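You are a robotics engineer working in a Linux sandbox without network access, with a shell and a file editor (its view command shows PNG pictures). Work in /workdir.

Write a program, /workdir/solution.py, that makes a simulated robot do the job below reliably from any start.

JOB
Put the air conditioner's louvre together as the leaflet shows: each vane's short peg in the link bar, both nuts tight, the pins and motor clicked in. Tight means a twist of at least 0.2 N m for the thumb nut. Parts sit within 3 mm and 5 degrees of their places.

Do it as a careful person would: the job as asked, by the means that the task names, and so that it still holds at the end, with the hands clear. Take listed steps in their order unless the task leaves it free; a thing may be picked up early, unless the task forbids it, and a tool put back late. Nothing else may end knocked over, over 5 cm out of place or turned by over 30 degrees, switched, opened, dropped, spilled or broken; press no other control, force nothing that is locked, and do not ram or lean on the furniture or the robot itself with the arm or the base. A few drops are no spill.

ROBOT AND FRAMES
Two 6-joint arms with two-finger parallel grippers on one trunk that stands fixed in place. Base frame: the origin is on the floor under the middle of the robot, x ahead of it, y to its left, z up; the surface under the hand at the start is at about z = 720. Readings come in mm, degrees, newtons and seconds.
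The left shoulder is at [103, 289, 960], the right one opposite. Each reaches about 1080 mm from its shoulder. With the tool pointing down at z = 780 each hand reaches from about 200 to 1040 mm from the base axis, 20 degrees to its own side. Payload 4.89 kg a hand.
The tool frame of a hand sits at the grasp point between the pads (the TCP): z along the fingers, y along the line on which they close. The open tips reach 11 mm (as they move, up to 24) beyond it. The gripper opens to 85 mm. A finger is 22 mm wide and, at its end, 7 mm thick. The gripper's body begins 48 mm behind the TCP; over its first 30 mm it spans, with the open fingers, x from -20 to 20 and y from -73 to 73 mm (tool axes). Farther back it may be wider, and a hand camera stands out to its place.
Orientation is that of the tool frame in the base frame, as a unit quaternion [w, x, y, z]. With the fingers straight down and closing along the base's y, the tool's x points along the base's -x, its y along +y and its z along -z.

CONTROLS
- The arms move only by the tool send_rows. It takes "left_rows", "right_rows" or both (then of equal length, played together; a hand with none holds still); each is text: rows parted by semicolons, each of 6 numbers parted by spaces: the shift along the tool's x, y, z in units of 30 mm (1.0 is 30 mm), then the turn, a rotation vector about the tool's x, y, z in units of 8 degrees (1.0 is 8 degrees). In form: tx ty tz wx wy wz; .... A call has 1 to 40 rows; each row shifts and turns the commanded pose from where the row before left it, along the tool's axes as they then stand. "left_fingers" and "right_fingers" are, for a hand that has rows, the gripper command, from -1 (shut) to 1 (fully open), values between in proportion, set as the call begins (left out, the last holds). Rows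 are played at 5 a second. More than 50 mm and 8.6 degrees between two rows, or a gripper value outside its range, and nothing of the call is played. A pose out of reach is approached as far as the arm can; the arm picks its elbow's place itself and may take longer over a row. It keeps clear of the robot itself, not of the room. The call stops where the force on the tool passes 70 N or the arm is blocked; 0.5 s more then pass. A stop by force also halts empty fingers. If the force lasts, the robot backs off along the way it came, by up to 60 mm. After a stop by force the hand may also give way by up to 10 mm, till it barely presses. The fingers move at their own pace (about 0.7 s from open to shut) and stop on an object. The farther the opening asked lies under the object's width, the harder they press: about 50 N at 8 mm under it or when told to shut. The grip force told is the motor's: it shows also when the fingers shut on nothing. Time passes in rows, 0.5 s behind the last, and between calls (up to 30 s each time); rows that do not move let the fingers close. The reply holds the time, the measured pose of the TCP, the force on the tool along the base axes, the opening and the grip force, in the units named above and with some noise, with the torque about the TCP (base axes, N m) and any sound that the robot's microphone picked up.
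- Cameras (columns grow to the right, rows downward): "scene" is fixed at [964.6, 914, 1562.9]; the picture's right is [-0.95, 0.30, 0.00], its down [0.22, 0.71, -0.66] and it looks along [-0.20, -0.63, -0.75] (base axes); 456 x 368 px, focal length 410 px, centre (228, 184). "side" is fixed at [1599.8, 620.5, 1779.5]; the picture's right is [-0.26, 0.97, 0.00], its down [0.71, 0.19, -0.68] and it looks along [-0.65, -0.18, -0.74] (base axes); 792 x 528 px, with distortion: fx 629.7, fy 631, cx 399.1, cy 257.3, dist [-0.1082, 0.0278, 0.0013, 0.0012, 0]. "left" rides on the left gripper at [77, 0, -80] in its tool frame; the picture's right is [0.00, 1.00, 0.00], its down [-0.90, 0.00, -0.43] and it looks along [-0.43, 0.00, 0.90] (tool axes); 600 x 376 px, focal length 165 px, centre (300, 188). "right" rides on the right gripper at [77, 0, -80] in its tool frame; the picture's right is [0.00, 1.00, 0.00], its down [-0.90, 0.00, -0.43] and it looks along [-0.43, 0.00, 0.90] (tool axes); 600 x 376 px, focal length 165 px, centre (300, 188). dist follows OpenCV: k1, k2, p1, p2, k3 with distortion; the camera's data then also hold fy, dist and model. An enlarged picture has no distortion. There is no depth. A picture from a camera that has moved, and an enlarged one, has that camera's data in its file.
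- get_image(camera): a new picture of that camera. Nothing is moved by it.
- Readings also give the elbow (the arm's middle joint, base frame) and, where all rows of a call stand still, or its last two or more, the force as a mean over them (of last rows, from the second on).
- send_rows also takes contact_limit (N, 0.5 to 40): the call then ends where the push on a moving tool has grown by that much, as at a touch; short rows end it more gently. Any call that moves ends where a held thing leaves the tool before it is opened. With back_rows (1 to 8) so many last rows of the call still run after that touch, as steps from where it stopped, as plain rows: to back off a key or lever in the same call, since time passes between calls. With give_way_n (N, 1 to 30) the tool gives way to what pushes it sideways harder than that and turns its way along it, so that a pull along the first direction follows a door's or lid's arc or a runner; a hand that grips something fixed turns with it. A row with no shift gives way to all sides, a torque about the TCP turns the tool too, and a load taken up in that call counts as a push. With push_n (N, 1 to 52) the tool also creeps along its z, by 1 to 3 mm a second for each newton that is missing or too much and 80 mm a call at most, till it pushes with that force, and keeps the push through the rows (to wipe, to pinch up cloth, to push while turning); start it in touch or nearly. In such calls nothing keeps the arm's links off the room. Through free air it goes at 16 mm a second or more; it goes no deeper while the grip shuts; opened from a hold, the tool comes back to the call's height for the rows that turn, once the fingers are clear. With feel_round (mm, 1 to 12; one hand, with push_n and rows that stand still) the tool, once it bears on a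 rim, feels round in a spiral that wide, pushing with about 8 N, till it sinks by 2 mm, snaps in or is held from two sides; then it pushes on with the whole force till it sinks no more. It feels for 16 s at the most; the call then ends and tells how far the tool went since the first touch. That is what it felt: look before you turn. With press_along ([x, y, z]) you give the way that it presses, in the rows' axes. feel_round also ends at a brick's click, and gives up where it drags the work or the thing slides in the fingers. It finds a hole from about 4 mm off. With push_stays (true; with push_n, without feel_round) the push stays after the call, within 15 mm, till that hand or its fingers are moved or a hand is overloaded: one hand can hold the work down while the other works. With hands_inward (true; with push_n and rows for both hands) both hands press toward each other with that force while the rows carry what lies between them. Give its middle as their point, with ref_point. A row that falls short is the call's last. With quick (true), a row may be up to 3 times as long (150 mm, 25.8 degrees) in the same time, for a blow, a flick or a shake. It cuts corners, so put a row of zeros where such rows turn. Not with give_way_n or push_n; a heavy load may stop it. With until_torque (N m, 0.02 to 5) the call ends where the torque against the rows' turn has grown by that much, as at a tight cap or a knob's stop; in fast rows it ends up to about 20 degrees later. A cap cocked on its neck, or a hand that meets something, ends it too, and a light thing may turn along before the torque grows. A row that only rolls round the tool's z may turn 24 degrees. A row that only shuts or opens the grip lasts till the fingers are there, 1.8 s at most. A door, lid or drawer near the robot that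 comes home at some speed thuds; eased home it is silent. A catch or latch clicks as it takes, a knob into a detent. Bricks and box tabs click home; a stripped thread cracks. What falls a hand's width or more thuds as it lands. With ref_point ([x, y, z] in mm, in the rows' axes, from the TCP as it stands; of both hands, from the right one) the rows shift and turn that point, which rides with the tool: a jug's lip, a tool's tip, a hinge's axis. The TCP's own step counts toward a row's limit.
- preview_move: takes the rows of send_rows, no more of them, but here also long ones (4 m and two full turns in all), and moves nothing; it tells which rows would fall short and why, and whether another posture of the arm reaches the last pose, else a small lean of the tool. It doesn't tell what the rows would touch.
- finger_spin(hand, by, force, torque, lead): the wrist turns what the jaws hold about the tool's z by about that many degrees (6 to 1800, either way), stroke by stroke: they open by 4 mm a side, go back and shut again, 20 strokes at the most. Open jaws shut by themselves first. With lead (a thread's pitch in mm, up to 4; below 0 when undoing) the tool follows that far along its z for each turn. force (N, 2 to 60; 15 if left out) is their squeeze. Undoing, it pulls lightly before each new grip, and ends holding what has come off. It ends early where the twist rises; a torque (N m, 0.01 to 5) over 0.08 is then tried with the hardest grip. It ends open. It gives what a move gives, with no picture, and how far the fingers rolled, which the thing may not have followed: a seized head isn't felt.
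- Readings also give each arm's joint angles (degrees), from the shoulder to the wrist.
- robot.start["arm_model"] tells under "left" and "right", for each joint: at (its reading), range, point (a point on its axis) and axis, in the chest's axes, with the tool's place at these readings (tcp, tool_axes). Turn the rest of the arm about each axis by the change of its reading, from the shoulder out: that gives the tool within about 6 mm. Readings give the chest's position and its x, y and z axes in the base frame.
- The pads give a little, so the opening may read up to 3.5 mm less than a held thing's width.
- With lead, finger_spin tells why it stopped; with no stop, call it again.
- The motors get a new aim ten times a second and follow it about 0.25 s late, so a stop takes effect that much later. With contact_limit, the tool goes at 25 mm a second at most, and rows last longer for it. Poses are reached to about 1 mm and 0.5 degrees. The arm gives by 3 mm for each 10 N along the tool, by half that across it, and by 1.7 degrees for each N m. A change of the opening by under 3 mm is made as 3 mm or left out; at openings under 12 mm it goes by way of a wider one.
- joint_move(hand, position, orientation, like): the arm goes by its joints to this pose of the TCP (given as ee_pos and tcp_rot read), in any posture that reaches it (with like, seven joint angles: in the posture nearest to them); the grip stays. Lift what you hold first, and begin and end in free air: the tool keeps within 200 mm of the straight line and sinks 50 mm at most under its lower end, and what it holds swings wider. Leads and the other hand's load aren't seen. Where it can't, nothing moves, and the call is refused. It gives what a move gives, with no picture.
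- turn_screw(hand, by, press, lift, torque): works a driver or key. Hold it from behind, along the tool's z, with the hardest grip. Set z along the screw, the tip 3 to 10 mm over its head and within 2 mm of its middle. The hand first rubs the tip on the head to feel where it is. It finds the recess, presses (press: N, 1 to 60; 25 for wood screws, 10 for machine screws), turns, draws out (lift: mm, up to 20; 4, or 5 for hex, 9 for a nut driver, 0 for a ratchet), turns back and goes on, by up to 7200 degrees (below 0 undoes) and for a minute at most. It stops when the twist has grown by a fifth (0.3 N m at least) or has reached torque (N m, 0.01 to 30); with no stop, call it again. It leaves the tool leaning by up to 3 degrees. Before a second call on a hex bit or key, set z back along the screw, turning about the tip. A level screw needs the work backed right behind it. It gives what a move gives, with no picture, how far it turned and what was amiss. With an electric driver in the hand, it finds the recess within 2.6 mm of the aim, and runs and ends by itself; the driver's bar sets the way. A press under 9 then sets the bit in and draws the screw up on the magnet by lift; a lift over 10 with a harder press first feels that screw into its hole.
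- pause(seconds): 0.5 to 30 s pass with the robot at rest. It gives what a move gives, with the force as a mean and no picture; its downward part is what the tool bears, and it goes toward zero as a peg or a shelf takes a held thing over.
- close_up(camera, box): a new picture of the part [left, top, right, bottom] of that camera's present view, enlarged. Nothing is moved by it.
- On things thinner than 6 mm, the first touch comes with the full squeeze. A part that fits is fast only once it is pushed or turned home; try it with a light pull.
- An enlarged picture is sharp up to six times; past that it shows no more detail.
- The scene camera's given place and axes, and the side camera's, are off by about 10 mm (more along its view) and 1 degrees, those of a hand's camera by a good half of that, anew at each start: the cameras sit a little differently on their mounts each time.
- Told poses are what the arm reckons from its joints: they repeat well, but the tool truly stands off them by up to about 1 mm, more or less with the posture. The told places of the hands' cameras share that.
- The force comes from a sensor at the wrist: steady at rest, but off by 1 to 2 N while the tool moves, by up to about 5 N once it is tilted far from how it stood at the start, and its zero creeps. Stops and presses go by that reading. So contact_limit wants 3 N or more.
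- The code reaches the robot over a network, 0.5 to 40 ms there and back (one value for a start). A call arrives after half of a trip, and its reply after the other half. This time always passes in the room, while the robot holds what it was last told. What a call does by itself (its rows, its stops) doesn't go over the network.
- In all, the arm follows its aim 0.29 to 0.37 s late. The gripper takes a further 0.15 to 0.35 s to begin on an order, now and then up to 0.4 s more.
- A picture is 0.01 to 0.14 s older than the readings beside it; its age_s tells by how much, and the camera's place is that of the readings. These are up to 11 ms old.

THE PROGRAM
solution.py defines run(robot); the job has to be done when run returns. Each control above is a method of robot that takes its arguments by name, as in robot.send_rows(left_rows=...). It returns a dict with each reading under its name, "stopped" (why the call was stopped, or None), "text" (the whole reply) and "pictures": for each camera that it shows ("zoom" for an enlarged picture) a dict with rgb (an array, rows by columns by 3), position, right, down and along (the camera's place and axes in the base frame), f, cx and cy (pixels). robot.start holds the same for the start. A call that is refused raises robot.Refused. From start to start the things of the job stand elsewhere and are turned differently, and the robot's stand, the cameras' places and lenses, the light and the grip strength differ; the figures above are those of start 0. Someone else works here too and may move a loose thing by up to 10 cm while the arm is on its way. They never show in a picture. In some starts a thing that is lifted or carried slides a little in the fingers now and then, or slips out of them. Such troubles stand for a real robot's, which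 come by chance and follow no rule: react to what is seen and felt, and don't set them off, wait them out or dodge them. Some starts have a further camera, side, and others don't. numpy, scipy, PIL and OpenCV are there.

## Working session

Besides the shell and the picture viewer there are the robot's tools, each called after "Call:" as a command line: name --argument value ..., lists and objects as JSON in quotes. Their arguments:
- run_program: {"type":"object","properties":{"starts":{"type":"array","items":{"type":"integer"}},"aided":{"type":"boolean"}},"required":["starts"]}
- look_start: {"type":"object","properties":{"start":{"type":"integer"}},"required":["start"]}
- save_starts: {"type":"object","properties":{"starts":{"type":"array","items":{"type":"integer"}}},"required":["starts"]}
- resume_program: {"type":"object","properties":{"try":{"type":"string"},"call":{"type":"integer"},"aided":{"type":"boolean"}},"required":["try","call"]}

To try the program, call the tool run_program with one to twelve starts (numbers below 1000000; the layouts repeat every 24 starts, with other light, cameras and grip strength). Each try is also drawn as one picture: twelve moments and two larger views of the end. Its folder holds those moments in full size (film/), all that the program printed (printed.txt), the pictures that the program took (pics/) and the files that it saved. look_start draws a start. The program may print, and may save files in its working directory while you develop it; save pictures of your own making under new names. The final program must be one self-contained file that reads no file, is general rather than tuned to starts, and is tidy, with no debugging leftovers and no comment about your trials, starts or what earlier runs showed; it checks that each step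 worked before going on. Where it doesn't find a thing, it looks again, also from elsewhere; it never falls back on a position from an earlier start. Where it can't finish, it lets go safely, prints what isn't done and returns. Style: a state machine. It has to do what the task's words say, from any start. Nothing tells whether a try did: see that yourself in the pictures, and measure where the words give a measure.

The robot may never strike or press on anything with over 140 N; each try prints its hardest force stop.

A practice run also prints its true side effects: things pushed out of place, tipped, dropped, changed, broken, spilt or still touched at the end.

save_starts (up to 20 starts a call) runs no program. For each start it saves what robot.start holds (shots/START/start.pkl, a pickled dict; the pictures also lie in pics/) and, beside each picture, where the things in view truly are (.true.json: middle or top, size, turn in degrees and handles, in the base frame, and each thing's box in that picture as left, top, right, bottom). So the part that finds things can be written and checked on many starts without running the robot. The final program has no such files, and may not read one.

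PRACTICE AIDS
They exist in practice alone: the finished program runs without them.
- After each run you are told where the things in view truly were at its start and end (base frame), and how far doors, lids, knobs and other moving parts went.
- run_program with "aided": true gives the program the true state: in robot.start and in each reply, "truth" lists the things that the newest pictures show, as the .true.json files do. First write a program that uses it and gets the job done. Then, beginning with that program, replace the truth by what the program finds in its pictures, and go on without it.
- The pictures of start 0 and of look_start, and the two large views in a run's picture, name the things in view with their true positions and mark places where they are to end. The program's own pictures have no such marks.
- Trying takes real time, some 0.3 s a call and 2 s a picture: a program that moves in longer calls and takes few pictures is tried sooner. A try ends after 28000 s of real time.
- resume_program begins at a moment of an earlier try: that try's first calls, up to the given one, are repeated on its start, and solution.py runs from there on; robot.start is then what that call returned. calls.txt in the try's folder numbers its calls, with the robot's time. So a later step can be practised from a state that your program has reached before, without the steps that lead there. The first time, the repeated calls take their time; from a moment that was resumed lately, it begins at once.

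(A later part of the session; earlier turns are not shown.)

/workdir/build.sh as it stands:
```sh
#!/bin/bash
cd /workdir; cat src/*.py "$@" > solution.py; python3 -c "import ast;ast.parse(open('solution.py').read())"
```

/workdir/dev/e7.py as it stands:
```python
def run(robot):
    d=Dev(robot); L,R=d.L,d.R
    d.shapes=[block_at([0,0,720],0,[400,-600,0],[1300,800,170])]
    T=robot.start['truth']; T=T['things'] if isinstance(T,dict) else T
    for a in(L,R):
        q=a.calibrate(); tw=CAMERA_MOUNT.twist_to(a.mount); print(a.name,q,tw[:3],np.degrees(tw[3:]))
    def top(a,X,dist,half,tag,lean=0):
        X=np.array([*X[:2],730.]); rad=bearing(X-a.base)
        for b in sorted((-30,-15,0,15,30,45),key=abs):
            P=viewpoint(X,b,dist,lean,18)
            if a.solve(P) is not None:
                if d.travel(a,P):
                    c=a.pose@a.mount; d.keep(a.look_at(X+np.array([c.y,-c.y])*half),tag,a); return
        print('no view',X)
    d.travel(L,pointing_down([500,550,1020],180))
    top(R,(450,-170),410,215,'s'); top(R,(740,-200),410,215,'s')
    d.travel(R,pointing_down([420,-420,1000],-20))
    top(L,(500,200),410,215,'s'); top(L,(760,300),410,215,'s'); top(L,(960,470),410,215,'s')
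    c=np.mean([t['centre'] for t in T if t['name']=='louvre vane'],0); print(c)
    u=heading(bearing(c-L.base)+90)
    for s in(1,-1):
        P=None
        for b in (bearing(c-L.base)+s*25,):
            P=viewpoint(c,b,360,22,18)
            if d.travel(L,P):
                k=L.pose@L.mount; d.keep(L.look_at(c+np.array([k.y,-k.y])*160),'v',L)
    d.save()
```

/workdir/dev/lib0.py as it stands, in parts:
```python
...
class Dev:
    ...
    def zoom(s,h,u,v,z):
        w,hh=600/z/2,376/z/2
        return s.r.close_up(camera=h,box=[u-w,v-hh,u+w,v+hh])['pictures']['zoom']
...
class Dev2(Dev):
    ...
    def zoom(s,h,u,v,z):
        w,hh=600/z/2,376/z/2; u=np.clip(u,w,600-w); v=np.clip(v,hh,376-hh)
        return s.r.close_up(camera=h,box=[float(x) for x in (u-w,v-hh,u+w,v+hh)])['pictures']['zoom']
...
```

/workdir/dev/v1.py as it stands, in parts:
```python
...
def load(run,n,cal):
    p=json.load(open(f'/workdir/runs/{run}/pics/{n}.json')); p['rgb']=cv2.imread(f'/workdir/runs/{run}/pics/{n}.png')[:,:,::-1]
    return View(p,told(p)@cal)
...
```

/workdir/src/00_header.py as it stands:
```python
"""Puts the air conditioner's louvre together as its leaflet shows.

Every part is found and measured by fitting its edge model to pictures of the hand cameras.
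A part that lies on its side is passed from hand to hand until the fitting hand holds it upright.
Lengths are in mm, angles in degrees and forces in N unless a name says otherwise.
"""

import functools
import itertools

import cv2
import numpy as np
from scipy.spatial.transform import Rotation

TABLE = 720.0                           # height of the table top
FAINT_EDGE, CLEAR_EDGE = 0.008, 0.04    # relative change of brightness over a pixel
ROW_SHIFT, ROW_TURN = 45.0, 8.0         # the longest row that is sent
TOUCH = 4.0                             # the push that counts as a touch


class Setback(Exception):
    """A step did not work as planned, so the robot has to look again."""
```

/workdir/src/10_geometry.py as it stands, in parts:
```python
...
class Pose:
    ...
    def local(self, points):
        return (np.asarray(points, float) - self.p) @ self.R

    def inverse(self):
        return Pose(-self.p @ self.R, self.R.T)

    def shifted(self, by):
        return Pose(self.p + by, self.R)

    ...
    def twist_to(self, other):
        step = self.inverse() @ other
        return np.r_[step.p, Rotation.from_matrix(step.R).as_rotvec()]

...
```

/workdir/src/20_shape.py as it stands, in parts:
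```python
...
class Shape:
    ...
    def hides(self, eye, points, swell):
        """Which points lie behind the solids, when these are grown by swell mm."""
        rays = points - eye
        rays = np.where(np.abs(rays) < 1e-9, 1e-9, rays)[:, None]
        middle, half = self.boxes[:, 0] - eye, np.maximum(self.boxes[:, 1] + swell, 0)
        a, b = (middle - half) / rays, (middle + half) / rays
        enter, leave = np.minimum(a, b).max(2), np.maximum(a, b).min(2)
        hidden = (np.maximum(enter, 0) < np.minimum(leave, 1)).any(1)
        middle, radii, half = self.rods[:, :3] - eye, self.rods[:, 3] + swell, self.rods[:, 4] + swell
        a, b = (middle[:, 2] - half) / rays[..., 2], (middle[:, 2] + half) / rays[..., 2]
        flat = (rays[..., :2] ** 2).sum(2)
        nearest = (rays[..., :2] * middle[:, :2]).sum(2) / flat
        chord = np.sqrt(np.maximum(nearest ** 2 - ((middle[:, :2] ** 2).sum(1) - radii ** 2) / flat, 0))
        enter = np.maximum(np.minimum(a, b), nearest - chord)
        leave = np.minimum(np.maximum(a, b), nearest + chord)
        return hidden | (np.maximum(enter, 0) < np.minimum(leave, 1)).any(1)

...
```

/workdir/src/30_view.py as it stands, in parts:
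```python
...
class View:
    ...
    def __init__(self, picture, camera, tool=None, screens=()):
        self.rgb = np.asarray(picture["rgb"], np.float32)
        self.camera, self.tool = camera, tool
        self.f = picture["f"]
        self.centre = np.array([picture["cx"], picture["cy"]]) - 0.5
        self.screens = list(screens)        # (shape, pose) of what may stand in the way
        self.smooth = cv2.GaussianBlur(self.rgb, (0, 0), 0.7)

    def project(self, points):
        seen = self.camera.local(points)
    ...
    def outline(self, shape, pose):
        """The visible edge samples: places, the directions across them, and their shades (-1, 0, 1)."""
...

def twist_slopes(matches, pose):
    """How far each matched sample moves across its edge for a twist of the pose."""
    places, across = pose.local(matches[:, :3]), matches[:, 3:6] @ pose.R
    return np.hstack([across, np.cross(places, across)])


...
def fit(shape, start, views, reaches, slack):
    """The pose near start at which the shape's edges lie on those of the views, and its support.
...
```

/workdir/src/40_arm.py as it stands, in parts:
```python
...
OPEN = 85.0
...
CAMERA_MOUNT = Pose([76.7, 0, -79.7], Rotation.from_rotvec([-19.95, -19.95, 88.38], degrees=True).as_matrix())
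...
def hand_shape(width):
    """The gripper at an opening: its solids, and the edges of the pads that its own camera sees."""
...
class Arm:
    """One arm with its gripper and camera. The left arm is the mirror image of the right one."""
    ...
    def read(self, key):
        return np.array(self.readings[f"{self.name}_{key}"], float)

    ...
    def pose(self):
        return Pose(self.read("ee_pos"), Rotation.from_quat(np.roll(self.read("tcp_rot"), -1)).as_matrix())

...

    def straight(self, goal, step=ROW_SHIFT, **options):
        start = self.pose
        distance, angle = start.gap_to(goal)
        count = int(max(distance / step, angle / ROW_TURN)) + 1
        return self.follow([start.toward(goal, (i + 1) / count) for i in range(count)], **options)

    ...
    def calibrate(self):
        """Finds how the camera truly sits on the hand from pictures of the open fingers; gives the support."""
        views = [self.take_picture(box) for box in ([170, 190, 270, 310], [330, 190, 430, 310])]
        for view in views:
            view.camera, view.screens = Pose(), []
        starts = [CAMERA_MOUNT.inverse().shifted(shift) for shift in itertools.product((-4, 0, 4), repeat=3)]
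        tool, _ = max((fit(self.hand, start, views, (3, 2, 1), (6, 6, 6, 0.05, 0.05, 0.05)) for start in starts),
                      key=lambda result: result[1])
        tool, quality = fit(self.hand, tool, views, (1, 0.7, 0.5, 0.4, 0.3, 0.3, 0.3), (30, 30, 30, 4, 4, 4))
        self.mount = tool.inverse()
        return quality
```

Call:
run_program --starts '[24,25,26,27,28,29,30,31,32,33,34,35]' --aided true

```text
start 24: the program ran to its end; ended at 50 s after 22 calls; force stops 0; side effects: none; picture: runs/010_start24/film.png
truly, at the start (base frame, mm): louvre frame middle [768.0, 241.0, 805.0], turned 145.0 degrees; link bar middle [523.0, -21.0, 748.0], turned -45.0 degrees; louvre vane middle [838.0, 436.0, 735.0], turned -64.0 degrees; louvre vane middle [942.0, 417.0, 739.0], turned 13.0 degrees; louvre vane middle [1056.0, 485.0, 733.0], turned -134.0 degrees; louvre vane middle [915.0, 366.0, 730.0], turned -64.0 degrees; louvre vane middle [838.0, 437.0, 731.0], turned 116.0 degrees; louvre vane middle [899.0, 297.0, 736.0], turned 58.0 degrees; louvre vane middle [910.0, 548.0, 734.0], turned -138.0 degrees; top rail middle [569.0, 25.0, 741.0], turned -45.0 degrees; thumb nut middle [414.0, -102.0, 734.0], turned 153.0 degrees; thumb nut middle [599.0, 92.0, 733.0], turned 147.0 degrees; pivot pin middle [432.0, 90.0, 731.0], turned -28.0 degrees; pivot pin middle [473.0, -89.0, 731.0], turned -58.0 degrees; pivot pin middle [533.0, 129.0, 727.0], turned 68.0 degrees; pivot pin middle [457.0, -58.0, 731.0], turned 26.0 degrees
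truly, at the end (base frame, mm): louvre frame middle [768.0, 241.0, 805.0], turned 145.0 degrees; link bar middle [523.0, -21.0, 748.0], turned -45.0 degrees; louvre vane middle [838.0, 436.0, 735.0], turned -64.0 degrees; louvre vane middle [942.0, 417.0, 739.0], turned 13.0 degrees; louvre vane middle [1056.0, 485.0, 733.0], turned -134.0 degrees; louvre vane middle [915.0, 366.0, 730.0], turned -64.0 degrees; louvre vane middle [838.0, 437.0, 731.0], turned 116.0 degrees; louvre vane middle [899.0, 297.0, 736.0], turned 58.0 degrees; louvre vane middle [910.0, 548.0, 734.0], turned -138.0 degrees; top rail middle [569.0, 25.0, 741.0], turned -45.0 degrees; thumb nut middle [414.0, -102.0, 734.0], turned 153.0 degrees; thumb nut middle [599.0, 92.0, 733.0], turned 147.0 degrees; pivot pin middle [432.0, 90.0, 731.0], turned -28.0 degrees; pivot pin middle [473.0, -89.0, 731.0], turned -58.0 degrees; pivot pin middle [533.0, 129.0, 727.0], turned 68.0 degrees; pivot pin middle [457.0, -58.0, 731.0], turned 26.0 degrees
left 1.0 [ 2.45  0.53 -4.24] [-0.07 -0.3  -0.01]
right 0.5843453784264933 [-1.01 -1.51 -6.88] [ 0.35 -0.99  2.07]
NO IK right [ 420. -420. 1000.] [-0. -0. -1.]
travel left None [-1.75 -1.41  0.82] [-0.06 -0.26 -0.5 ] [-0.18 -0.11  0.2  -0.06 -0.02  0.28]
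[914.   426.57 734.  ]

start 25: the program ran to its end; ended at 49 s after 22 calls; force stops 0; side effects: none; picture: runs/010_start25/film.png
truly, at the start (base frame, mm): louvre frame middle [763.0, 237.0, 805.0], turned -43.0 degrees; link bar middle [523.0, -21.0, 748.0], turned -45.0 degrees; louvre vane middle [747.0, 349.0, 746.0], turned -33.0 degrees; louvre vane middle [851.0, 453.0, 732.0], turned -60.0 degrees; louvre vane middle [972.0, 555.0, 733.0], turned 44.0 degrees; louvre vane middle [910.0, 292.0, 734.0], turned -136.0 degrees; louvre vane middle [831.0, 378.0, 734.0], turned 52.0 degrees; louvre vane middle [1096.0, 423.0, 733.0], turned 44.0 degrees; louvre vane middle [839.0, 420.0, 738.0], turned -60.0 degrees; top rail middle [569.0, 25.0, 741.0], turned -45.0 degrees; thumb nut middle [593.0, 72.0, 732.0], turned -34.0 degrees; thumb nut middle [450.0, -73.0, 734.0], turned 129.0 degrees; pivot pin middle [354.0, 49.0, 733.0], turned 124.0 degrees; pivot pin middle [387.0, 83.0, 733.0], turned 151.0 degrees; pivot pin middle [422.0, 19.0, 731.0], turned 64.0 degrees; pivot pin middle [417.0, -37.0, 731.0], turned 69.0 degrees
truly, at the end (base frame, mm): louvre frame middle [763.0, 237.0, 805.0], turned -43.0 degrees; link bar middle [523.0, -21.0, 748.0], turned -45.0 degrees; louvre vane middle [747.0, 349.0, 746.0], turned -33.0 degrees; louvre vane middle [851.0, 453.0, 732.0], turned -60.0 degrees; louvre vane middle [972.0, 555.0, 733.0], turned 44.0 degrees; louvre vane middle [910.0, 292.0, 734.0], turned -136.0 degrees; louvre vane middle [831.0, 378.0, 734.0], turned 52.0 degrees; louvre vane middle [1096.0, 423.0, 733.0], turned 44.0 degrees; louvre vane middle [839.0, 420.0, 738.0], turned -60.0 degrees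; top rail middle [569.0, 25.0, 741.0], turned -45.0 degrees; thumb nut middle [593.0, 72.0, 732.0], turned -34.0 degrees; thumb nut middle [450.0, -73.0, 734.0], turned 129.0 degrees; pivot pin middle [354.0, 49.0, 733.0], turned 124.0 degrees; pivot pin middle [387.0, 83.0, 733.0], turned 151.0 degrees; pivot pin middle [422.0, 19.0, 731.0], turned 64.0 degrees; pivot pin middle [417.0, -37.0, 731.0], turned 69.0 degrees
left 0.6145471588988881 [3.23 5.18 5.29] [ 0.19 -0.18  0.14]
right 0.9975558639932989 [-7.    3.29  7.76] [-0.12  0.21 -0.01]
NO IK right [ 420. -420. 1000.] [-0. -0. -1.]
[892.29 410.   735.71]

start 26: the program ran to its end; ended at 49 s after 22 calls; force stops 0; side effects: none; picture: runs/010_start26/film.png
truly, at the start (base frame, mm): louvre frame middle [695.0, 154.0, 805.0], turned -66.0 degrees; link bar middle [523.0, -21.0, 748.0], turned -45.0 degrees; louvre vane middle [884.0, 489.0, 730.0], turned -59.0 degrees; louvre vane middle [869.0, 259.0, 732.0], turned 90.0 degrees; louvre vane middle [1036.0, 448.0, 733.0], turned 44.0 degrees; louvre vane middle [814.0, 406.0, 730.0], turned 23.0 degrees; louvre vane middle [937.0, 372.0, 730.0], turned 146.0 degrees; louvre vane middle [778.0, 335.0, 726.0], turned -135.0 degrees; louvre vane middle [949.0, 481.0, 743.0], turned -113.0 degrees; top rail middle [569.0, 25.0, 741.0], turned -45.0 degrees; thumb nut middle [301.0, 6.0, 731.0], turned -65.0 degrees; thumb nut middle [450.0, -167.0, 732.0], turned 20.0 degrees; pivot pin middle [348.0, 47.0, 727.0], turned -130.0 degrees; pivot pin middle [611.0, 54.0, 727.0], turned 61.0 degrees; pivot pin middle [441.0, -5.0, 731.0], turned -112.0 degrees; pivot pin middle [386.0, 102.0, 727.0], turned 51.0 degrees
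truly, at the end (base frame, mm): louvre frame middle [695.0, 154.0, 805.0], turned -66.0 degrees; link bar middle [523.0, -21.0, 748.0], turned -45.0 degrees; louvre vane middle [884.0, 489.0, 730.0], turned -59.0 degrees; louvre vane middle [869.0, 259.0, 732.0], turned 90.0 degrees; louvre vane middle [1036.0, 448.0, 733.0], turned 44.0 degrees; louvre vane middle [814.0, 406.0, 730.0], turned 23.0 degrees; louvre vane middle [937.0, 372.0, 730.0], turned 146.0 degrees; louvre vane middle [778.0, 335.0, 726.0], turned -135.0 degrees; louvre vane middle [949.0, 481.0, 743.0], turned -113.0 degrees; top rail middle [569.0, 25.0, 741.0], turned -45.0 degrees; thumb nut middle [301.0, 6.0, 731.0], turned -65.0 degrees; thumb nut middle [450.0, -167.0, 732.0], turned 20.0 degrees; pivot pin middle [348.0, 47.0, 727.0], turned -130.0 degrees; pivot pin middle [611.0, 54.0, 727.0], turned 61.0 degrees; pivot pin middle [441.0, -5.0, 731.0], turned -112.0 degrees; pivot pin middle [386.0, 102.0, 727.0], turned 51.0 degrees
left 1.0 [-0.8   4.04 -0.25] [ 0.3  -0.1   0.44]
right 0.6255287685070198 [-0.19  1.38 -6.84] [ 0.39 -1.66  2.21]
NO IK right [ 420. -420. 1000.] [-0. -0. -1.]
[895.29 398.57 732.  ]

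start 27: the program ran to its end; ended at 50 s after 22 calls; force stops 0; side effects: none; picture: runs/010_start27/film.png
truly, at the start (base frame, mm): louvre frame middle [771.0, 103.0, 805.0], turned 122.0 degrees; link bar middle [594.0, -92.0, 748.0], turned -45.0 degrees; louvre vane middle [955.0, 234.0, 738.0], turned -23.0 degrees; louvre vane middle [929.0, 377.0, 738.0], turned 13.0 degrees; louvre vane middle [1065.0, 429.0, 734.0], turned 39.0 degrees; louvre vane middle [1033.0, 480.0, 733.0], turned -134.0 degrees; louvre vane middle [848.0, 290.0, 733.0], turned 46.0 degrees; louvre vane middle [968.0, 243.0, 733.0], turned -134.0 degrees; louvre vane middle [959.0, 388.0, 730.0], turned -60.0 degrees; top rail middle [640.0, -46.0, 741.0], turned -45.0 degrees; thumb nut middle [443.0, -50.0, 734.0], turned -176.0 degrees; thumb nut middle [557.0, -107.0, 734.0], turned 40.0 degrees; pivot pin middle [488.0, -70.0, 731.0], turned 22.0 degrees; pivot pin middle [519.0, -164.0, 731.0], turned 13.0 degrees; pivot pin middle [615.0, -191.0, 741.0], turned -45.0 degrees; pivot pin middle [559.0, -210.0, 731.0], turned -45.0 degrees
truly, at the end (base frame, mm): louvre frame middle [771.0, 103.0, 805.0], turned 122.0 degrees; link bar middle [594.0, -92.0, 748.0], turned -45.0 degrees; louvre vane middle [955.0, 234.0, 738.0], turned -23.0 degrees; louvre vane middle [929.0, 377.0, 738.0], turned 13.0 degrees; louvre vane middle [1065.0, 429.0, 734.0], turned 39.0 degrees; louvre vane middle [1033.0, 480.0, 733.0], turned -134.0 degrees; louvre vane middle [848.0, 290.0, 733.0], turned 46.0 degrees; louvre vane middle [968.0, 243.0, 733.0], turned -134.0 degrees; louvre vane middle [959.0, 388.0, 730.0], turned -60.0 degrees; top rail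 middle [640.0, -46.0, 741.0], turned -45.0 degrees; thumb nut middle [443.0, -50.0, 734.0], turned -176.0 degrees; thumb nut middle [557.0, -107.0, 734.0], turned 40.0 degrees; pivot pin middle [488.0, -70.0, 731.0], turned 22.0 degrees; pivot pin middle [519.0, -164.0, 731.0], turned 13.0 degrees; pivot pin middle [615.0, -191.0, 741.0], turned -45.0 degrees; pivot pin middle [559.0, -210.0, 731.0], turned -45.0 degrees
left 1.0 [ 4.6  -2.32  3.19] [0.05 0.34 0.23]
right 0.9974636791115273 [ 2.95  1.02 -3.83] [-0.5  -0.06 -0.06]
NO IK right [ 420. -420. 1000.] [-0. -0. -1.]
[965.29 348.71 734.14]

start 28: the program ran to its end; ended at 50 s after 22 calls; force stops 0; side effects: none; picture: runs/010_start28/film.png
truly, at the start (base frame, mm): louvre frame middle [750.0, 214.0, 805.0], turned -9.0 degrees; link bar middle [506.0, -12.0, 748.0], turned 128.0 degrees; louvre vane middle [863.0, 404.0, 741.0], turned -36.0 degrees; louvre vane middle [979.0, 574.0, 733.0], turned -135.0 degrees; louvre vane middle [982.0, 388.0, 739.0], turned 126.0 degrees; louvre vane middle [884.0, 345.0, 730.0], turned 38.0 degrees; louvre vane middle [1015.0, 309.0, 734.0], turned 168.0 degrees; louvre vane middle [831.0, 438.0, 730.0], turned -95.0 degrees; louvre vane middle [939.0, 517.0, 732.0], turned 94.0 degrees; top rail middle [569.0, 25.0, 741.0], turned -45.0 degrees; thumb nut middle [481.0, -160.0, 734.0], turned 42.0 degrees; thumb nut middle [412.0, -92.0, 734.0], turned -32.0 degrees; pivot pin middle [371.0, -89.0, 727.0], turned -114.0 degrees; pivot pin middle [515.0, -128.0, 731.0], turned 66.0 degrees; pivot pin middle [385.0, -7.0, 731.0], turned 75.0 degrees; pivot pin middle [630.0, 41.0, 727.0], turned 119.0 degrees
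truly, at the end (base frame, mm): louvre frame middle [750.0, 214.0, 805.0], turned -9.0 degrees; link bar middle [506.0, -12.0, 748.0], turned 128.0 degrees; louvre vane middle [863.0, 404.0, 741.0], turned -36.0 degrees; louvre vane middle [979.0, 574.0, 733.0], turned -135.0 degrees; louvre vane middle [982.0, 388.0, 739.0], turned 126.0 degrees; louvre vane middle [884.0, 345.0, 730.0], turned 38.0 degrees; louvre vane middle [1015.0, 309.0, 734.0], turned 168.0 degrees; louvre vane middle [831.0, 438.0, 730.0], turned -95.0 degrees; louvre vane middle [939.0, 517.0, 732.0], turned 94.0 degrees; top rail middle [569.0, 25.0, 741.0], turned -45.0 degrees; thumb nut middle [481.0, -160.0, 734.0], turned 42.0 degrees; thumb nut middle [412.0, -92.0, 734.0], turned -32.0 degrees; pivot pin middle [371.0, -89.0, 727.0], turned -114.0 degrees; pivot pin middle [515.0, -128.0, 731.0], turned 66.0 degrees; pivot pin middle [385.0, -7.0, 731.0], turned 75.0 degrees; pivot pin middle [630.0, 41.0, 727.0], turned 119.0 degrees
left 1.0 [-5.76 -0.83  6.19] [-0.06  0.06 -0.58]
right 0.9997085867779402 [ 1.82  1.64 -9.59] [0.81 0.09 0.3 ]
NO IK right [ 420. -420. 1000.] [-0. -0. -1.]
[927.57 425.   734.14]

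start 29: the program ran to its end; ended at 52 s after 22 calls; force stops 0; side effects: none; picture: runs/010_start29/film.png
truly, at the start (base frame, mm): louvre frame middle [620.0, 2.0, 805.0], turned 91.0 degrees; link bar middle [635.0, -295.0, 748.0], turned 0.0 degrees; louvre vane middle [679.0, 265.0, 740.0], turned 120.0 degrees; louvre vane middle [623.0, 337.0, 732.0], turned -109.0 degrees; louvre vane middle [561.0, 269.0, 740.0], turned 158.0 degrees; louvre vane middle [651.0, 219.0, 733.0], turned -92.0 degrees; louvre vane middle [536.0, 255.0, 732.0], turned -44.0 degrees; louvre vane middle [585.0, 434.0, 734.0], turned 88.0 degrees; louvre vane middle [681.0, 438.0, 734.0], turned 88.0 degrees; top rail middle [635.0, -230.0, 741.0], turned 0.0 degrees; thumb nut middle [579.0, -404.0, 734.0], turned -141.0 degrees; thumb nut middle [456.0, -345.0, 730.0], turned 55.0 degrees; pivot pin middle [574.0, -184.0, 731.0], turned 69.0 degrees; pivot pin middle [489.0, -451.0, 727.0], turned -60.0 degrees; pivot pin middle [717.0, -370.0, 731.0], turned 58.0 degrees; pivot pin middle [709.0, -450.0, 727.0], turned -10.0 degrees
truly, at the end (base frame, mm): louvre frame middle [620.0, 2.0, 805.0], turned 91.0 degrees; link bar middle [635.0, -295.0, 748.0], turned 0.0 degrees; louvre vane middle [679.0, 265.0, 740.0], turned 120.0 degrees; louvre vane middle [623.0, 337.0, 732.0], turned -109.0 degrees; louvre vane middle [561.0, 269.0, 740.0], turned 158.0 degrees; louvre vane middle [651.0, 219.0, 733.0], turned -92.0 degrees; louvre vane middle [536.0, 255.0, 732.0], turned -44.0 degrees; louvre vane middle [585.0, 434.0, 734.0], turned 88.0 degrees; louvre vane middle [681.0, 438.0, 734.0], turned 88.0 degrees; top rail middle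 [635.0, -230.0, 741.0], turned 0.0 degrees; thumb nut middle [579.0, -404.0, 734.0], turned -141.0 degrees; thumb nut middle [456.0, -345.0, 730.0], turned 55.0 degrees; pivot pin middle [574.0, -184.0, 731.0], turned 69.0 degrees; pivot pin middle [489.0, -451.0, 727.0], turned -60.0 degrees; pivot pin middle [717.0, -370.0, 731.0], turned 58.0 degrees; pivot pin middle [709.0, -450.0, 727.0], turned -10.0 degrees
left 1.0 [ 0.36 -5.94  1.43] [ 0.05 -0.19 -0.05]
right 0.9964058783144409 [-1.94  0.38 -0.33] [ 0.42  0.26 -0.11]
NO IK right [ 420. -420. 1000.] [-0. -0. -1.]
[616.57 316.71 735.  ]
travel left None [-0.17  0.89  1.83] [-0.09  0.34 -0.29] [0.09 0.42 0.22 0.95 0.1  0.34]

start 30: the program ran to its end; ended at 51 s after 22 calls; force stops 0; side effects: none; picture: runs/010_start30/film.png
truly, at the start (base frame, mm): louvre frame middle [726.0, 146.0, 805.0], turned 106.0 degrees; link bar middle [523.0, -21.0, 748.0], turned -45.0 degrees; louvre vane middle [885.0, 371.0, 733.0], turned 156.0 degrees; louvre vane middle [962.0, 304.0, 737.0], turned -31.0 degrees; louvre vane middle [800.0, 482.0, 734.0], turned 131.0 degrees; louvre vane middle [1018.0, 363.0, 738.0], turned 170.0 degrees; louvre vane middle [902.0, 536.0, 732.0], turned 158.0 degrees; louvre vane middle [964.0, 569.0, 734.0], turned 41.0 degrees; louvre vane middle [1070.0, 471.0, 731.0], turned -139.0 degrees; top rail middle [569.0, 25.0, 741.0], turned -45.0 degrees; thumb nut middle [438.0, 1.0, 734.0], turned -37.0 degrees; thumb nut middle [295.0, -15.0, 731.0], turned 168.0 degrees; pivot pin middle [528.0, -107.0, 731.0], turned 110.0 degrees; pivot pin middle [437.0, -112.0, 731.0], turned -14.0 degrees; pivot pin middle [363.0, 63.0, 727.0], turned 161.0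 degrees; pivot pin middle [401.0, -14.0, 731.0], turned 3.0 degrees
truly, at the end (base frame, mm): louvre frame middle [726.0, 146.0, 805.0], turned 106.0 degrees; link bar middle [523.0, -21.0, 748.0], turned -45.0 degrees; louvre vane middle [885.0, 371.0, 733.0], turned 156.0 degrees; louvre vane middle [962.0, 304.0, 737.0], turned -31.0 degrees; louvre vane middle [800.0, 482.0, 734.0], turned 131.0 degrees; louvre vane middle [1018.0, 363.0, 738.0], turned 170.0 degrees; louvre vane middle [902.0, 536.0, 732.0], turned 158.0 degrees; louvre vane middle [964.0, 569.0, 734.0], turned 41.0 degrees; louvre vane middle [1070.0, 471.0, 731.0], turned -139.0 degrees; top rail middle [569.0, 25.0, 741.0], turned -45.0 degrees; thumb nut middle [438.0, 1.0, 734.0], turned -37.0 degrees; thumb nut middle [295.0, -15.0, 731.0], turned 168.0 degrees; pivot pin middle [528.0, -107.0, 731.0], turned 110.0 degrees; pivot pin middle [437.0, -112.0, 731.0], turned -14.0 degrees; pivot pin middle [363.0, 63.0, 727.0], turned 161.0 degrees; pivot pin middle [401.0, -14.0, 731.0], turned 3.0 degrees
left 0.9936986815155349 [-4.15  3.68 -8.42] [ 0.55 -0.18  0.15]
right 0.9916666666666667 [ 5.74 -3.07 -2.96] [-0.02 -0.19  0.34]
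NO IK right [ 420. -420. 1000.] [-0. -0. -1.]
[943.   442.29 734.14]

start 31: the program ran to its end; ended at 49 s after 22 calls; force stops 0; side effects: none; picture: runs/010_start31/film.png
truly, at the start (base frame, mm): louvre frame middle [783.0, 204.0, 805.0], turned 109.0 degrees; link bar middle [525.0, -15.0, 748.0], turned -46.0 degrees; louvre vane middle [1011.0, 542.0, 733.0], turned -135.0 degrees; louvre vane middle [991.0, 387.0, 734.0], turned 19.0 degrees; louvre vane middle [857.0, 422.0, 738.0], turned 32.0 degrees; louvre vane middle [808.0, 432.0, 733.0], turned -135.0 degrees; louvre vane middle [875.0, 361.0, 730.0], turned -148.0 degrees; louvre vane middle [940.0, 572.0, 733.0], turned 45.0 degrees; louvre vane middle [1082.0, 444.0, 733.0], turned 45.0 degrees; top rail middle [572.0, 30.0, 741.0], turned -46.0 degrees; thumb nut middle [331.0, -5.0, 734.0], turned -93.0 degrees; thumb nut middle [359.0, -75.0, 730.0], turned -128.0 degrees; pivot pin middle [378.0, -25.0, 731.0], turned 77.0 degrees; pivot pin middle [553.0, -87.0, 731.0], turned 69.0 degrees; pivot pin middle [414.0, -46.0, 731.0], turned -89.0 degrees; pivot pin middle [417.0, 116.0, 733.0], turned 122.0 degrees
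truly, at the end (base frame, mm): louvre frame middle [783.0, 204.0, 805.0], turned 109.0 degrees; link bar middle [525.0, -15.0, 748.0], turned -46.0 degrees; louvre vane middle [1011.0, 542.0, 733.0], turned -135.0 degrees; louvre vane middle [991.0, 387.0, 734.0], turned 19.0 degrees; louvre vane middle [857.0, 422.0, 738.0], turned 32.0 degrees; louvre vane middle [808.0, 432.0, 733.0], turned -135.0 degrees; louvre vane middle [875.0, 361.0, 730.0], turned -148.0 degrees; louvre vane middle [940.0, 572.0, 733.0], turned 45.0 degrees; louvre vane middle [1082.0, 444.0, 733.0], turned 45.0 degrees; top rail middle [572.0, 30.0, 741.0], turned -46.0 degrees; thumb nut middle [331.0, -5.0, 734.0], turned -93.0 degrees; thumb nut middle [359.0, -75.0, 730.0], turned -128.0 degrees; pivot pin middle [378.0, -25.0, 731.0], turned 77.0 degrees; pivot pin middle [553.0, -87.0, 731.0], turned 69.0 degrees; pivot pin middle [414.0, -46.0, 731.0], turned -89.0 degrees; pivot pin middle [417.0, 116.0, 733.0], turned 122.0 degrees
left 1.0 [-0.75  3.67  5.85] [-0.11  0.43 -0.7 ]
right 1.0 [  3.73  -0.83 -10.81] [ 0.15 -0.27  0.33]
NO IK right [ 420. -420. 1000.] [-0. -0. -1.]
[937.71 451.43 733.43]
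travel left None [ 0.51  2.13 -1.54] [-0.07 -0.15 -0.24] [ 0.14 -0.01 -0.37 -0.43 -0.05  0.36]

start 32: the program ran to its end; ended at 50 s after 22 calls; force stops 0; side effects: none; picture: runs/010_start32/film.png
truly, at the start (base frame, mm): louvre frame middle [837.0, 143.0, 805.0], turned 161.0 degrees; link bar middle [594.0, -92.0, 748.0], turned -45.0 degrees; louvre vane middle [988.0, 300.0, 742.0], turned -39.0 degrees; louvre vane middle [878.0, 380.0, 733.0], turned 142.0 degrees; louvre vane middle [984.0, 452.0, 732.0], turned 139.0 degrees; louvre vane middle [1034.0, 321.0, 730.0], turned 162.0 degrees; louvre vane middle [980.0, 445.0, 736.0], turned 139.0 degrees; louvre vane middle [934.0, 304.0, 732.0], turned -128.0 degrees; louvre vane middle [1095.0, 241.0, 730.0], turned 163.0 degrees; top rail middle [640.0, -46.0, 741.0], turned -45.0 degrees; thumb nut middle [636.0, 31.0, 732.0], turned 140.0 degrees; thumb nut middle [400.0, -87.0, 734.0], turned -33.0 degrees; pivot pin middle [590.0, -149.0, 731.0], turned -150.0 degrees; pivot pin middle [724.0, -59.0, 727.0], turned 143.0 degrees; pivot pin middle [414.0, -9.0, 727.0], turned -89.0 degrees; pivot pin middle [504.0, 30.0, 731.0], turned -83.0 degrees
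truly, at the end (base frame, mm): louvre frame middle [837.0, 143.0, 805.0], turned 161.0 degrees; link bar middle [594.0, -92.0, 748.0], turned -45.0 degrees; louvre vane middle [988.0, 300.0, 742.0], turned -39.0 degrees; louvre vane middle [878.0, 380.0, 733.0], turned 142.0 degrees; louvre vane middle [984.0, 452.0, 732.0], turned 139.0 degrees; louvre vane middle [1034.0, 321.0, 730.0], turned 162.0 degrees; louvre vane middle [980.0, 445.0, 736.0], turned 139.0 degrees; louvre vane middle [934.0, 304.0, 732.0], turned -128.0 degrees; louvre vane middle [1095.0, 241.0, 730.0], turned 163.0 degrees; top rail middle [640.0, -46.0, 741.0], turned -45.0 degrees; thumb nut middle [636.0, 31.0, 732.0], turned 140.0 degrees; thumb nut middle [400.0, -87.0, 734.0], turned -33.0 degrees; pivot pin middle [590.0, -149.0, 731.0], turned -150.0 degrees; pivot pin middle [724.0, -59.0, 727.0], turned 143.0 degrees; pivot pin middle [414.0, -9.0, 727.0], turned -89.0 degrees; pivot pin middle [504.0, 30.0, 731.0], turned -83.0 degrees
left 0.7170145997956383 [ 4.64 -0.35 -5.69] [ 0.22 -0.47 -0.2 ]
right 0.6133831004827394 [-1.95 -3.49 -4.56] [-0.14 -0.34  0.4 ]
NO IK right [ 420. -420. 1000.] [-0. -0. -1.]
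[984.71 349.   733.57]

start 33: the program ran to its end; ended at 49 s after 22 calls; force stops 0; side effects: none; picture: runs/010_start33/film.png
truly, at the start (base frame, mm): louvre frame middle [737.0, 246.0, 805.0], turned -76.0 degrees; link bar middle [502.0, 72.0, 748.0], turned -44.0 degrees; louvre vane middle [807.0, 386.0, 730.0], turned 153.0 degrees; louvre vane middle [871.0, 513.0, 737.0], turned -173.0 degrees; louvre vane middle [987.0, 601.0, 733.0], turned 42.0 degrees; louvre vane middle [857.0, 517.0, 730.0], turned 105.0 degrees; louvre vane middle [887.0, 373.0, 734.0], turned 41.0 degrees; louvre vane middle [938.0, 429.0, 737.0], turned 132.0 degrees; louvre vane middle [998.0, 379.0, 730.0], turned 155.0 degrees; top rail middle [569.0, 96.0, 741.0], turned -45.0 degrees; thumb nut middle [409.0, 186.0, 731.0], turned -176.0 degrees; thumb nut middle [460.0, 7.0, 734.0], turned -7.0 degrees; pivot pin middle [322.0, 103.0, 727.0], turned -125.0 degrees; pivot pin middle [533.0, -11.0, 731.0], turned 148.0 degrees; pivot pin middle [354.0, -16.0, 727.0], turned -122.0 degrees; pivot pin middle [487.0, 255.0, 727.0], turned 79.0 degrees
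truly, at the end (base frame, mm): louvre frame middle [737.0, 246.0, 805.0], turned -76.0 degrees; link bar middle [502.0, 72.0, 748.0], turned -44.0 degrees; louvre vane middle [807.0, 386.0, 730.0], turned 153.0 degrees; louvre vane middle [871.0, 513.0, 737.0], turned -173.0 degrees; louvre vane middle [987.0, 601.0, 733.0], turned 42.0 degrees; louvre vane middle [857.0, 517.0, 730.0], turned 105.0 degrees; louvre vane middle [887.0, 373.0, 734.0], turned 41.0 degrees; louvre vane middle [938.0, 429.0, 737.0], turned 132.0 degrees; louvre vane middle [998.0, 379.0, 730.0], turned 155.0 degrees; top rail middle [569.0, 96.0, 741.0], turned -45.0 degrees; thumb nut middle [409.0, 186.0, 731.0], turned -176.0 degrees; thumb nut middle [460.0, 7.0, 734.0], turned -7.0 degrees; pivot pin middle [322.0, 103.0, 727.0], turned -125.0 degrees; pivot pin middle [533.0, -11.0, 731.0], turned 148.0 degrees; pivot pin middle [354.0, -16.0, 727.0], turned -122.0 degrees; pivot pin middle [487.0, 255.0, 727.0], turned 79.0 degrees
left 0.9804187327598668 [-0.42  1.63  0.36] [0.08 0.5  0.18]
right 0.975 [-2.32 -2.11 -5.08] [-0.19 -0.21  0.29]
NO IK right [ 420. -420. 1000.] [-0. -0. -1.]
travel left None [-1.63  0.5  -0.37] [-0.01  0.01  0.22] [ 0.12 -0.25  0.18 -0.01  0.07 -0.06]
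[906.43 456.86 733.  ]

start 34: the program ran to its end; ended at 49 s after 22 calls; force stops 0; side effects: none; picture: runs/010_start34/film.png
truly, at the start (base frame, mm): louvre frame middle [786.0, 202.0, 805.0], turned 140.0 degrees; link bar middle [523.0, -21.0, 748.0], turned -45.0 degrees; louvre vane middle [941.0, 495.0, 730.0], turned 130.0 degrees; louvre vane middle [1033.0, 277.0, 734.0], turned -53.0 degrees; louvre vane middle [891.0, 375.0, 733.0], turned -72.0 degrees; louvre vane middle [858.0, 466.0, 730.0], turned 147.0 degrees; louvre vane middle [763.0, 434.0, 734.0], turned -142.0 degrees; louvre vane middle [816.0, 365.0, 734.0], turned 31.0 degrees; louvre vane middle [966.0, 562.0, 734.0], turned 39.0 degrees; top rail middle [569.0, 25.0, 741.0], turned -45.0 degrees; thumb nut middle [379.0, 27.0, 734.0], turned 77.0 degrees; thumb nut middle [350.0, -67.0, 732.0], turned -128.0 degrees; pivot pin middle [468.0, 185.0, 727.0], turned 144.0 degrees; pivot pin middle [421.0, -145.0, 727.0], turned -168.0 degrees; pivot pin middle [513.0, -115.0, 731.0], turned 168.0 degrees; pivot pin middle [431.0, -22.0, 731.0], turned 1.0 degrees
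truly, at the end (base frame, mm): louvre frame middle [786.0, 202.0, 805.0], turned 140.0 degrees; link bar middle [523.0, -21.0, 748.0], turned -45.0 degrees; louvre vane middle [941.0, 495.0, 730.0], turned 130.0 degrees; louvre vane middle [1033.0, 277.0, 734.0], turned -53.0 degrees; louvre vane middle [891.0, 375.0, 733.0], turned -72.0 degrees; louvre vane middle [858.0, 466.0, 730.0], turned 147.0 degrees; louvre vane middle [763.0, 434.0, 734.0], turned -142.0 degrees; louvre vane middle [816.0, 365.0, 734.0], turned 31.0 degrees; louvre vane middle [966.0, 562.0, 734.0], turned 39.0 degrees; top rail middle [569.0, 25.0, 741.0], turned -45.0 degrees; thumb nut middle [379.0, 27.0, 734.0], turned 77.0 degrees; thumb nut middle [350.0, -67.0, 732.0], turned -128.0 degrees; pivot pin middle [468.0, 185.0, 727.0], turned 144.0 degrees; pivot pin middle [421.0, -145.0, 727.0], turned -168.0 degrees; pivot pin middle [513.0, -115.0, 731.0], turned 168.0 degrees; pivot pin middle [431.0, -22.0, 731.0], turned 1.0 degrees
left 1.0 [-0.07  2.1   3.53] [-0.29  0.21  0.41]
right 0.0 [-0.57 -7.03 -4.31] [-0.48 -0.18 -0.23]
NO IK right [ 420. -420. 1000.] [-0. -0. -1.]
[895.43 424.86 732.71]

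start 35: the program ran to its end; ended at 49 s after 22 calls; force stops 0; side effects: none; picture: runs/010_start35/film.png
truly, at the start (base frame, mm): louvre frame middle [717.0, 212.0, 805.0], turned -80.0 degrees; link bar middle [523.0, -21.0, 748.0], turned -45.0 degrees; louvre vane middle [827.0, 324.0, 733.0], turned 20.0 degrees; louvre vane middle [945.0, 428.0, 737.0], turned -175.0 degrees; louvre vane middle [987.0, 509.0, 732.0], turned 67.0 degrees; louvre vane middle [909.0, 288.0, 738.0], turned -175.0 degrees; louvre vane middle [870.0, 301.0, 733.0], turned 45.0 degrees; louvre vane middle [863.0, 488.0, 733.0], turned 60.0 degrees; louvre vane middle [788.0, 469.0, 734.0], turned -45.0 degrees; top rail middle [569.0, 25.0, 741.0], turned -45.0 degrees; thumb nut middle [352.0, 57.0, 731.0], turned 64.0 degrees; thumb nut middle [513.0, 152.0, 732.0], turned -135.0 degrees; pivot pin middle [349.0, -36.0, 733.0], turned 35.0 degrees; pivot pin middle [554.0, -100.0, 731.0], turned 20.0 degrees; pivot pin middle [446.0, 3.0, 731.0], turned 75.0 degrees; pivot pin middle [415.0, -92.0, 731.0], turned 45.0 degrees
truly, at the end (base frame, mm): louvre frame middle [717.0, 212.0, 805.0], turned -80.0 degrees; link bar middle [523.0, -21.0, 748.0], turned -45.0 degrees; louvre vane middle [827.0, 324.0, 733.0], turned 20.0 degrees; louvre vane middle [945.0, 428.0, 737.0], turned -175.0 degrees; louvre vane middle [987.0, 509.0, 732.0], turned 67.0 degrees; louvre vane middle [909.0, 288.0, 738.0], turned -175.0 degrees; louvre vane middle [870.0, 301.0, 733.0], turned 45.0 degrees; louvre vane middle [863.0, 488.0, 733.0], turned 60.0 degrees; louvre vane middle [788.0, 469.0, 734.0], turned -45.0 degrees; top rail middle [569.0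, 25.0, 741.0], turned -45.0 degrees; thumb nut middle [352.0, 57.0, 731.0], turned 64.0 degrees; thumb nut middle [513.0, 152.0, 732.0], turned -135.0 degrees; pivot pin middle [349.0, -36.0, 733.0], turned 35.0 degrees; pivot pin middle [554.0, -100.0, 731.0], turned 20.0 degrees; pivot pin middle [446.0, 3.0, 731.0], turned 75.0 degrees; pivot pin middle [415.0, -92.0, 731.0], turned 45.0 degrees
left 0.6360006470475608 [-1.46 -1.33 -7.84] [ 0.68 -0.54  2.49]
right 1.0 [-1.53  2.19  3.21] [0.39 0.28 0.14]
NO IK right [ 420. -420. 1000.] [-0. -0. -1.]
[884.14 401.   734.29]
```

```bash
ls /workdir/runs
```

```text
003_start0
004_start0
005_start0
006_start0
007_start0
008_start0
009_start0
010_start24
010_start25
010_start26
010_start27
010_start28
010_start29
010_start30
010_start31
010_start32
010_start33
010_start34
010_start35
```

```bash
cd /workdir; python3 - <<'E'
s=open('/workdir/src/30_view.py').read()
s=s.replace('''

def twist_slopes(''','''
    @functools.lru_cache(4)
    def edge_maps(self, tolerance):
        """For each of the directions, how clear an edge across it is within tolerance pixels (0 to 1)."""
        du, dv = (cv2.Sobel(self.smooth, cv2.CV_32F, *order, scale=1 / 8) for order in ((1, 0), (0, 1)))
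        light = (cv2.blur(self.smooth.mean(2), (7, 7)) + 25) ** 2
        uu, uv, vv = ((a * b).mean(2) / light for a, b in ((du, du), (du, dv), (dv, dv)))
        disc = cv2.getStructuringElement(cv2.MORPH_ELLIPSE, (2 * tolerance + 1,) * 2)
        maps = []
        for angle in np.arange(DIRECTIONS) * 2 * np.pi / DIRECTIONS:
            excess = (uu - vv) * np.float32(np.cos(angle)) + 2 * uv * np.float32(np.sin(angle)) - 0.6 * (uu + vv)
            clear = np.clip((np.sqrt(np.maximum(excess / 0.4, 0)) - FAINT_EDGE) / CLEAR_EDGE, 0, 1) * self.valid
            maps.append(cv2.blur(cv2.dilate(clear, disc), (tolerance + 1 | 1,) * 2))
        return np.array(maps)

    def sample(self, maps, layers, places, shifts):
        """The mean of the maps at the places, for each shift of them."""
        seen = (self.camera.local(places) + (shifts @ self.camera.R)[:, None]).astype(np.float32)
        u, v = (np.clip(self.centre[i] + 0.5 + self.f * seen[..., i] / seen[..., 2], 0, maps.shape[2 - i] - 1)
                .astype(np.int32) for i in (0, 1))
        return maps[layers, v, u].mean(1)

    def agreement(self, shape, pose, shifts, tolerance):
        """How well the shape's edges lie on the picture's (0 to 1), for each shift of the pose."""
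        places, across, _ = self.outline(shape, pose)
        if len(places) < 12:
            return np.zeros(len(shifts))
        some = np.linspace(0, len(places) - 1, min(len(places), 90)).astype(int)
        normals = across[some] @ self.camera.R
        layers = np.round(np.arctan2(normals[:, 1], normals[:, 0]) / np.pi * DIRECTIONS).astype(int) % DIRECTIONS
        return self.sample(self.edge_maps(tolerance), layers, places[some], shifts)


def grid(*steps):
    return np.array(list(itertools.product(*steps)), float)


def twist_slopes(''')
s=s.replace('''        self.smooth = cv2.GaussianBlur(self.rgb, (0, 0), 0.7)
''','''        self.smooth = cv2.GaussianBlur(self.rgb, (0, 0), 0.7)
        self.valid = np.pad(np.ones(np.subtract(self.rgb.shape[:2], 8), np.float32), 4)
''')
open('/workdir/src/30_view.py','w').write(s)
s=open('/workdir/src/00_header.py').read()
s=s.replace('''ROW_SHIFT,''','''DIRECTIONS = 12                         # edge directions told apart in a coarse search
ROW_SHIFT,''')
open('/workdir/src/00_header.py','w').write(s)
s=open('/workdir/src/40_arm.py').read()
i=s.index('        starts = [CAMERA_MOUNT.inverse()')
s=s[:i]+'''        nominal = CAMERA_MOUNT.inverse()
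        shifts = grid(np.arange(-12, 12.1, 0.75), np.arange(-12, 12.1, 0.75), np.arange(-18, 18.1, 1.5))
        scores = sum(view.agreement(self.hand, nominal, shifts, 2) for view in views)
        tool, quality = fit(self.hand, nominal.shifted(shifts[scores.argmax()]), views,
                            (1, 1, 0.7, 0.7, 0.5, 0.4, 0.3, 0.3, 0.3), (30, 30, 30, 4, 4, 4))
        self.mount = tool.inverse()
        return quality
'''
open('/workdir/src/40_arm.py','w').write(s)
E
cat > dev/t2.py <<'E'
exec(open('/workdir/dev/base.py').read())
class Fake:
    def __init__(s,fs): s.fs=list(fs)
    def close_up(s,**k):
        f=s.fs.pop(0); p=json.load(open(f[:-3]+'json')); p['rgb']=cv2.imread(f)[:,:,::-1]; return dict(pictures=dict(zoom=p))
M={}
for run in sorted(glob.glob('/workdir/runs/01[01]_*')):
    fs=sorted(glob.glob(run+'/pics/*zoom.png'))[:4]; r=Fake(fs)
    for h in('left','right'):
        a=Arm(r,h,{h+'_ee_pos':[0,0,0],h+'_tcp_rot':[1,0,0,0],h+'_grip_width':85.2}); t=time.time(); q=a.calibrate(); tw=CAMERA_MOUNT.twist_to(a.mount)
        print(run[-7:],h,'%.2f'%q,tw[:3],np.degrees(tw[3:]),'%.1f'%(time.time()-t)); M[run,h]=(a.mount.p,a.mount.R)
pickle.dump(M,open('/workdir/dev/mounts.pkl','wb'))
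E
python3 dev/t2.py
```

```text
start24 left 1.00 [ 2.45  0.53 -4.24] [-0.07 -0.3  -0.01] 0.4
start24 right 1.00 [-7.04 -0.88  1.53] [ 0.26 -0.05  0.05] 0.3
start25 left 1.00 [ 3.11  0.28 15.6 ] [ 0.2  -0.13  0.1 ] 0.3
start25 right 1.00 [-7.    3.29  7.76] [-0.12  0.21 -0.01] 0.5
start26 left 1.00 [-0.8   4.04 -0.25] [ 0.3  -0.1   0.44] 0.2
start26 right 0.00 [ -8.25   0.75 -13.5 ] [0. 0. 0.] 0.2
start27 left 1.00 [ 4.6  -2.32  3.19] [0.05 0.34 0.23] 0.3
start27 right 1.00 [ 2.95  1.02 -3.83] [-0.5  -0.06 -0.06] 0.3
start28 left 1.00 [-5.76 -0.83  6.19] [-0.06  0.06 -0.58] 0.3
start28 right 1.00 [ 1.82  1.64 -9.59] [0.81 0.09 0.3 ] 0.2
start29 left 1.00 [ 0.41 -5.87  2.25] [ 0.05 -0.21 -0.04] 0.2
start29 right 1.00 [-1.98  0.36  0.52] [ 0.4   0.28 -0.13] 0.3
start30 left 1.00 [-4.16  3.6  -7.51] [ 0.5  -0.17  0.14] 0.3
start30 right 1.00 [ 5.69 -3.06 -2.1 ] [-0.03 -0.18  0.33] 0.6
start31 left 1.00 [-0.74  3.66  5.85] [-0.11  0.43 -0.7 ] 0.4
start31 right 1.00 [  3.73  -0.82 -10.81] [ 0.15 -0.27  0.33] 0.3
start32 left 0.00 [  3.75   3.   -13.5 ] [0. 0. 0.] 0.3
start32 right 0.00 [ -3.    1.5 -13.5] [0. 0. 0.] 0.3
start33 left 0.99 [-0.45  1.62  1.2 ] [0.06 0.51 0.18] 0.3
start33 right 0.99 [-2.33 -2.08 -4.21] [-0.2  -0.2   0.28] 0.3
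start34 left 1.00 [-0.07  2.1   3.53] [-0.29  0.21  0.41] 0.3
start34 right 0.00 [-0.64 -7.04 -4.26] [-0.46 -0.17 -0.28] 0.3
start35 left 1.00 [-7.6  -0.77  0.8 ] [0.62 0.4  0.36] 0.3
start35 right 1.00 [-1.53  2.19  3.21] [0.39 0.28 0.14] 0.3
```

```bash
cd /workdir; python3 - <<'E'
s=open('/workdir/src/20_shape.py').read()
s=s.replace('''        """Which points lie behind the solids, when these are grown by swell mm."""
        rays = points - eye
''','''        """Which points lie behind the solids, when these are grown by swell mm."""
        rays = points - eye
        housing = 35 / np.linalg.norm(rays, axis=1, keepdims=True)      # the camera's own housing hides nothing
''').replace("np.maximum(enter, 0)","np.maximum(enter, housing)")
open('/workdir/src/20_shape.py','w').write(s)
s=open('/workdir/src/40_arm.py').read()
s=s.replace("nominal = CAMERA_MOUNT.inverse()","hand, nominal = hand_shape(OPEN + 0.2), CAMERA_MOUNT.inverse()").replace("view.agreement(self.hand,","view.agreement(hand,").replace("fit(self.hand, nominal","fit(hand, nominal").replace("np.arange(-18, 18.1, 1.5)","np.arange(-24, 24.1, 1.5)").replace("np.arange(-12, 12.1, 0.75)","np.arange(-15, 15.1, 0.75)")
open('/workdir/src/40_arm.py','w').write(s)
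E
python3 dev/t2.py | awk '{printf "%s; ", $0} END{print ""}'; sed -i 's/pointing_down(\[420,-420,1000\],-20)/pointing_down([420,-420,1000],180)/' dev/e7.py; ./build.sh dev/lib1.py dev/e7.py
```

```text
start24 left 1.00 [ 2.45  0.5  -4.58] [-0.08 -0.3  -0.01] 0.6; start24 right 1.00 [-7.08 -0.89  1.19] [ 0.27 -0.04  0.04] 0.4; start25 left 1.00 [ 3.12  0.29 15.29] [ 0.21 -0.13  0.1 ] 0.5; start25 right 1.00 [-7.    3.31  7.44] [-0.11  0.2  -0.02] 0.4; start26 left 1.00 [-0.8   4.04 -0.59] [ 0.3  -0.1   0.44] 0.4; start26 right 1.00 [ -7.66   0.86 -13.97] [ 0.15 -0.17 -0.1 ] 0.5; start27 left 1.00 [ 4.61 -2.33  2.85] [0.06 0.33 0.23] 0.4; start27 right 1.00 [ 2.96  1.01 -4.18] [-0.5  -0.06 -0.06] 0.4; start28 left 1.00 [-5.78 -0.84  5.87] [-0.06  0.06 -0.58] 0.4; start28 right 1.00 [ 1.84  1.63 -9.94] [0.8  0.08 0.31] 0.4; start29 left 1.00 [ 0.38 -5.89  1.92] [ 0.05 -0.2  -0.04] 0.4; start29 right 1.00 [-1.96  0.36  0.18] [ 0.41  0.27 -0.12] 0.4; start30 left 1.00 [-4.17  3.63 -7.87] [ 0.52 -0.17  0.14] 0.4; start30 right 1.00 [ 5.71 -3.07 -2.44] [-0.03 -0.18  0.33] 0.4; start31 left 1.00 [-0.76  3.65  5.54] [-0.12  0.43 -0.7 ] 0.4; start31 right 0.99 [  3.76  -0.84 -11.17] [ 0.15 -0.28  0.34] 0.5; start32 left 1.00 [  4.63   3.68 -13.69] [ 0.2  -0.47 -0.2 ] 0.5; start32 right 1.00 [ -1.73   1.3  -13.78] [-0.03 -0.36  0.57] 0.5; start33 left 0.99 [-0.43  1.63  0.86] [0.07 0.51 0.18] 0.5; start33 right 0.99 [-2.34 -2.1  -4.55] [-0.2  -0.2   0.27] 0.6; start34 left 1.00 [-0.06  2.11  3.2 ] [-0.28  0.21  0.41] 0.5; start34 right 1.00 [-0.62 -7.02 -4.63] [-0.44 -0.18 -0.28] 0.4; start35 left 1.00 [-7.63 -0.78  0.46] [0.63 0.41 0.36] 0.4; start35 right 1.00 [-1.52  2.2   2.88] [0.39 0.27 0.14] 0.4; 
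```

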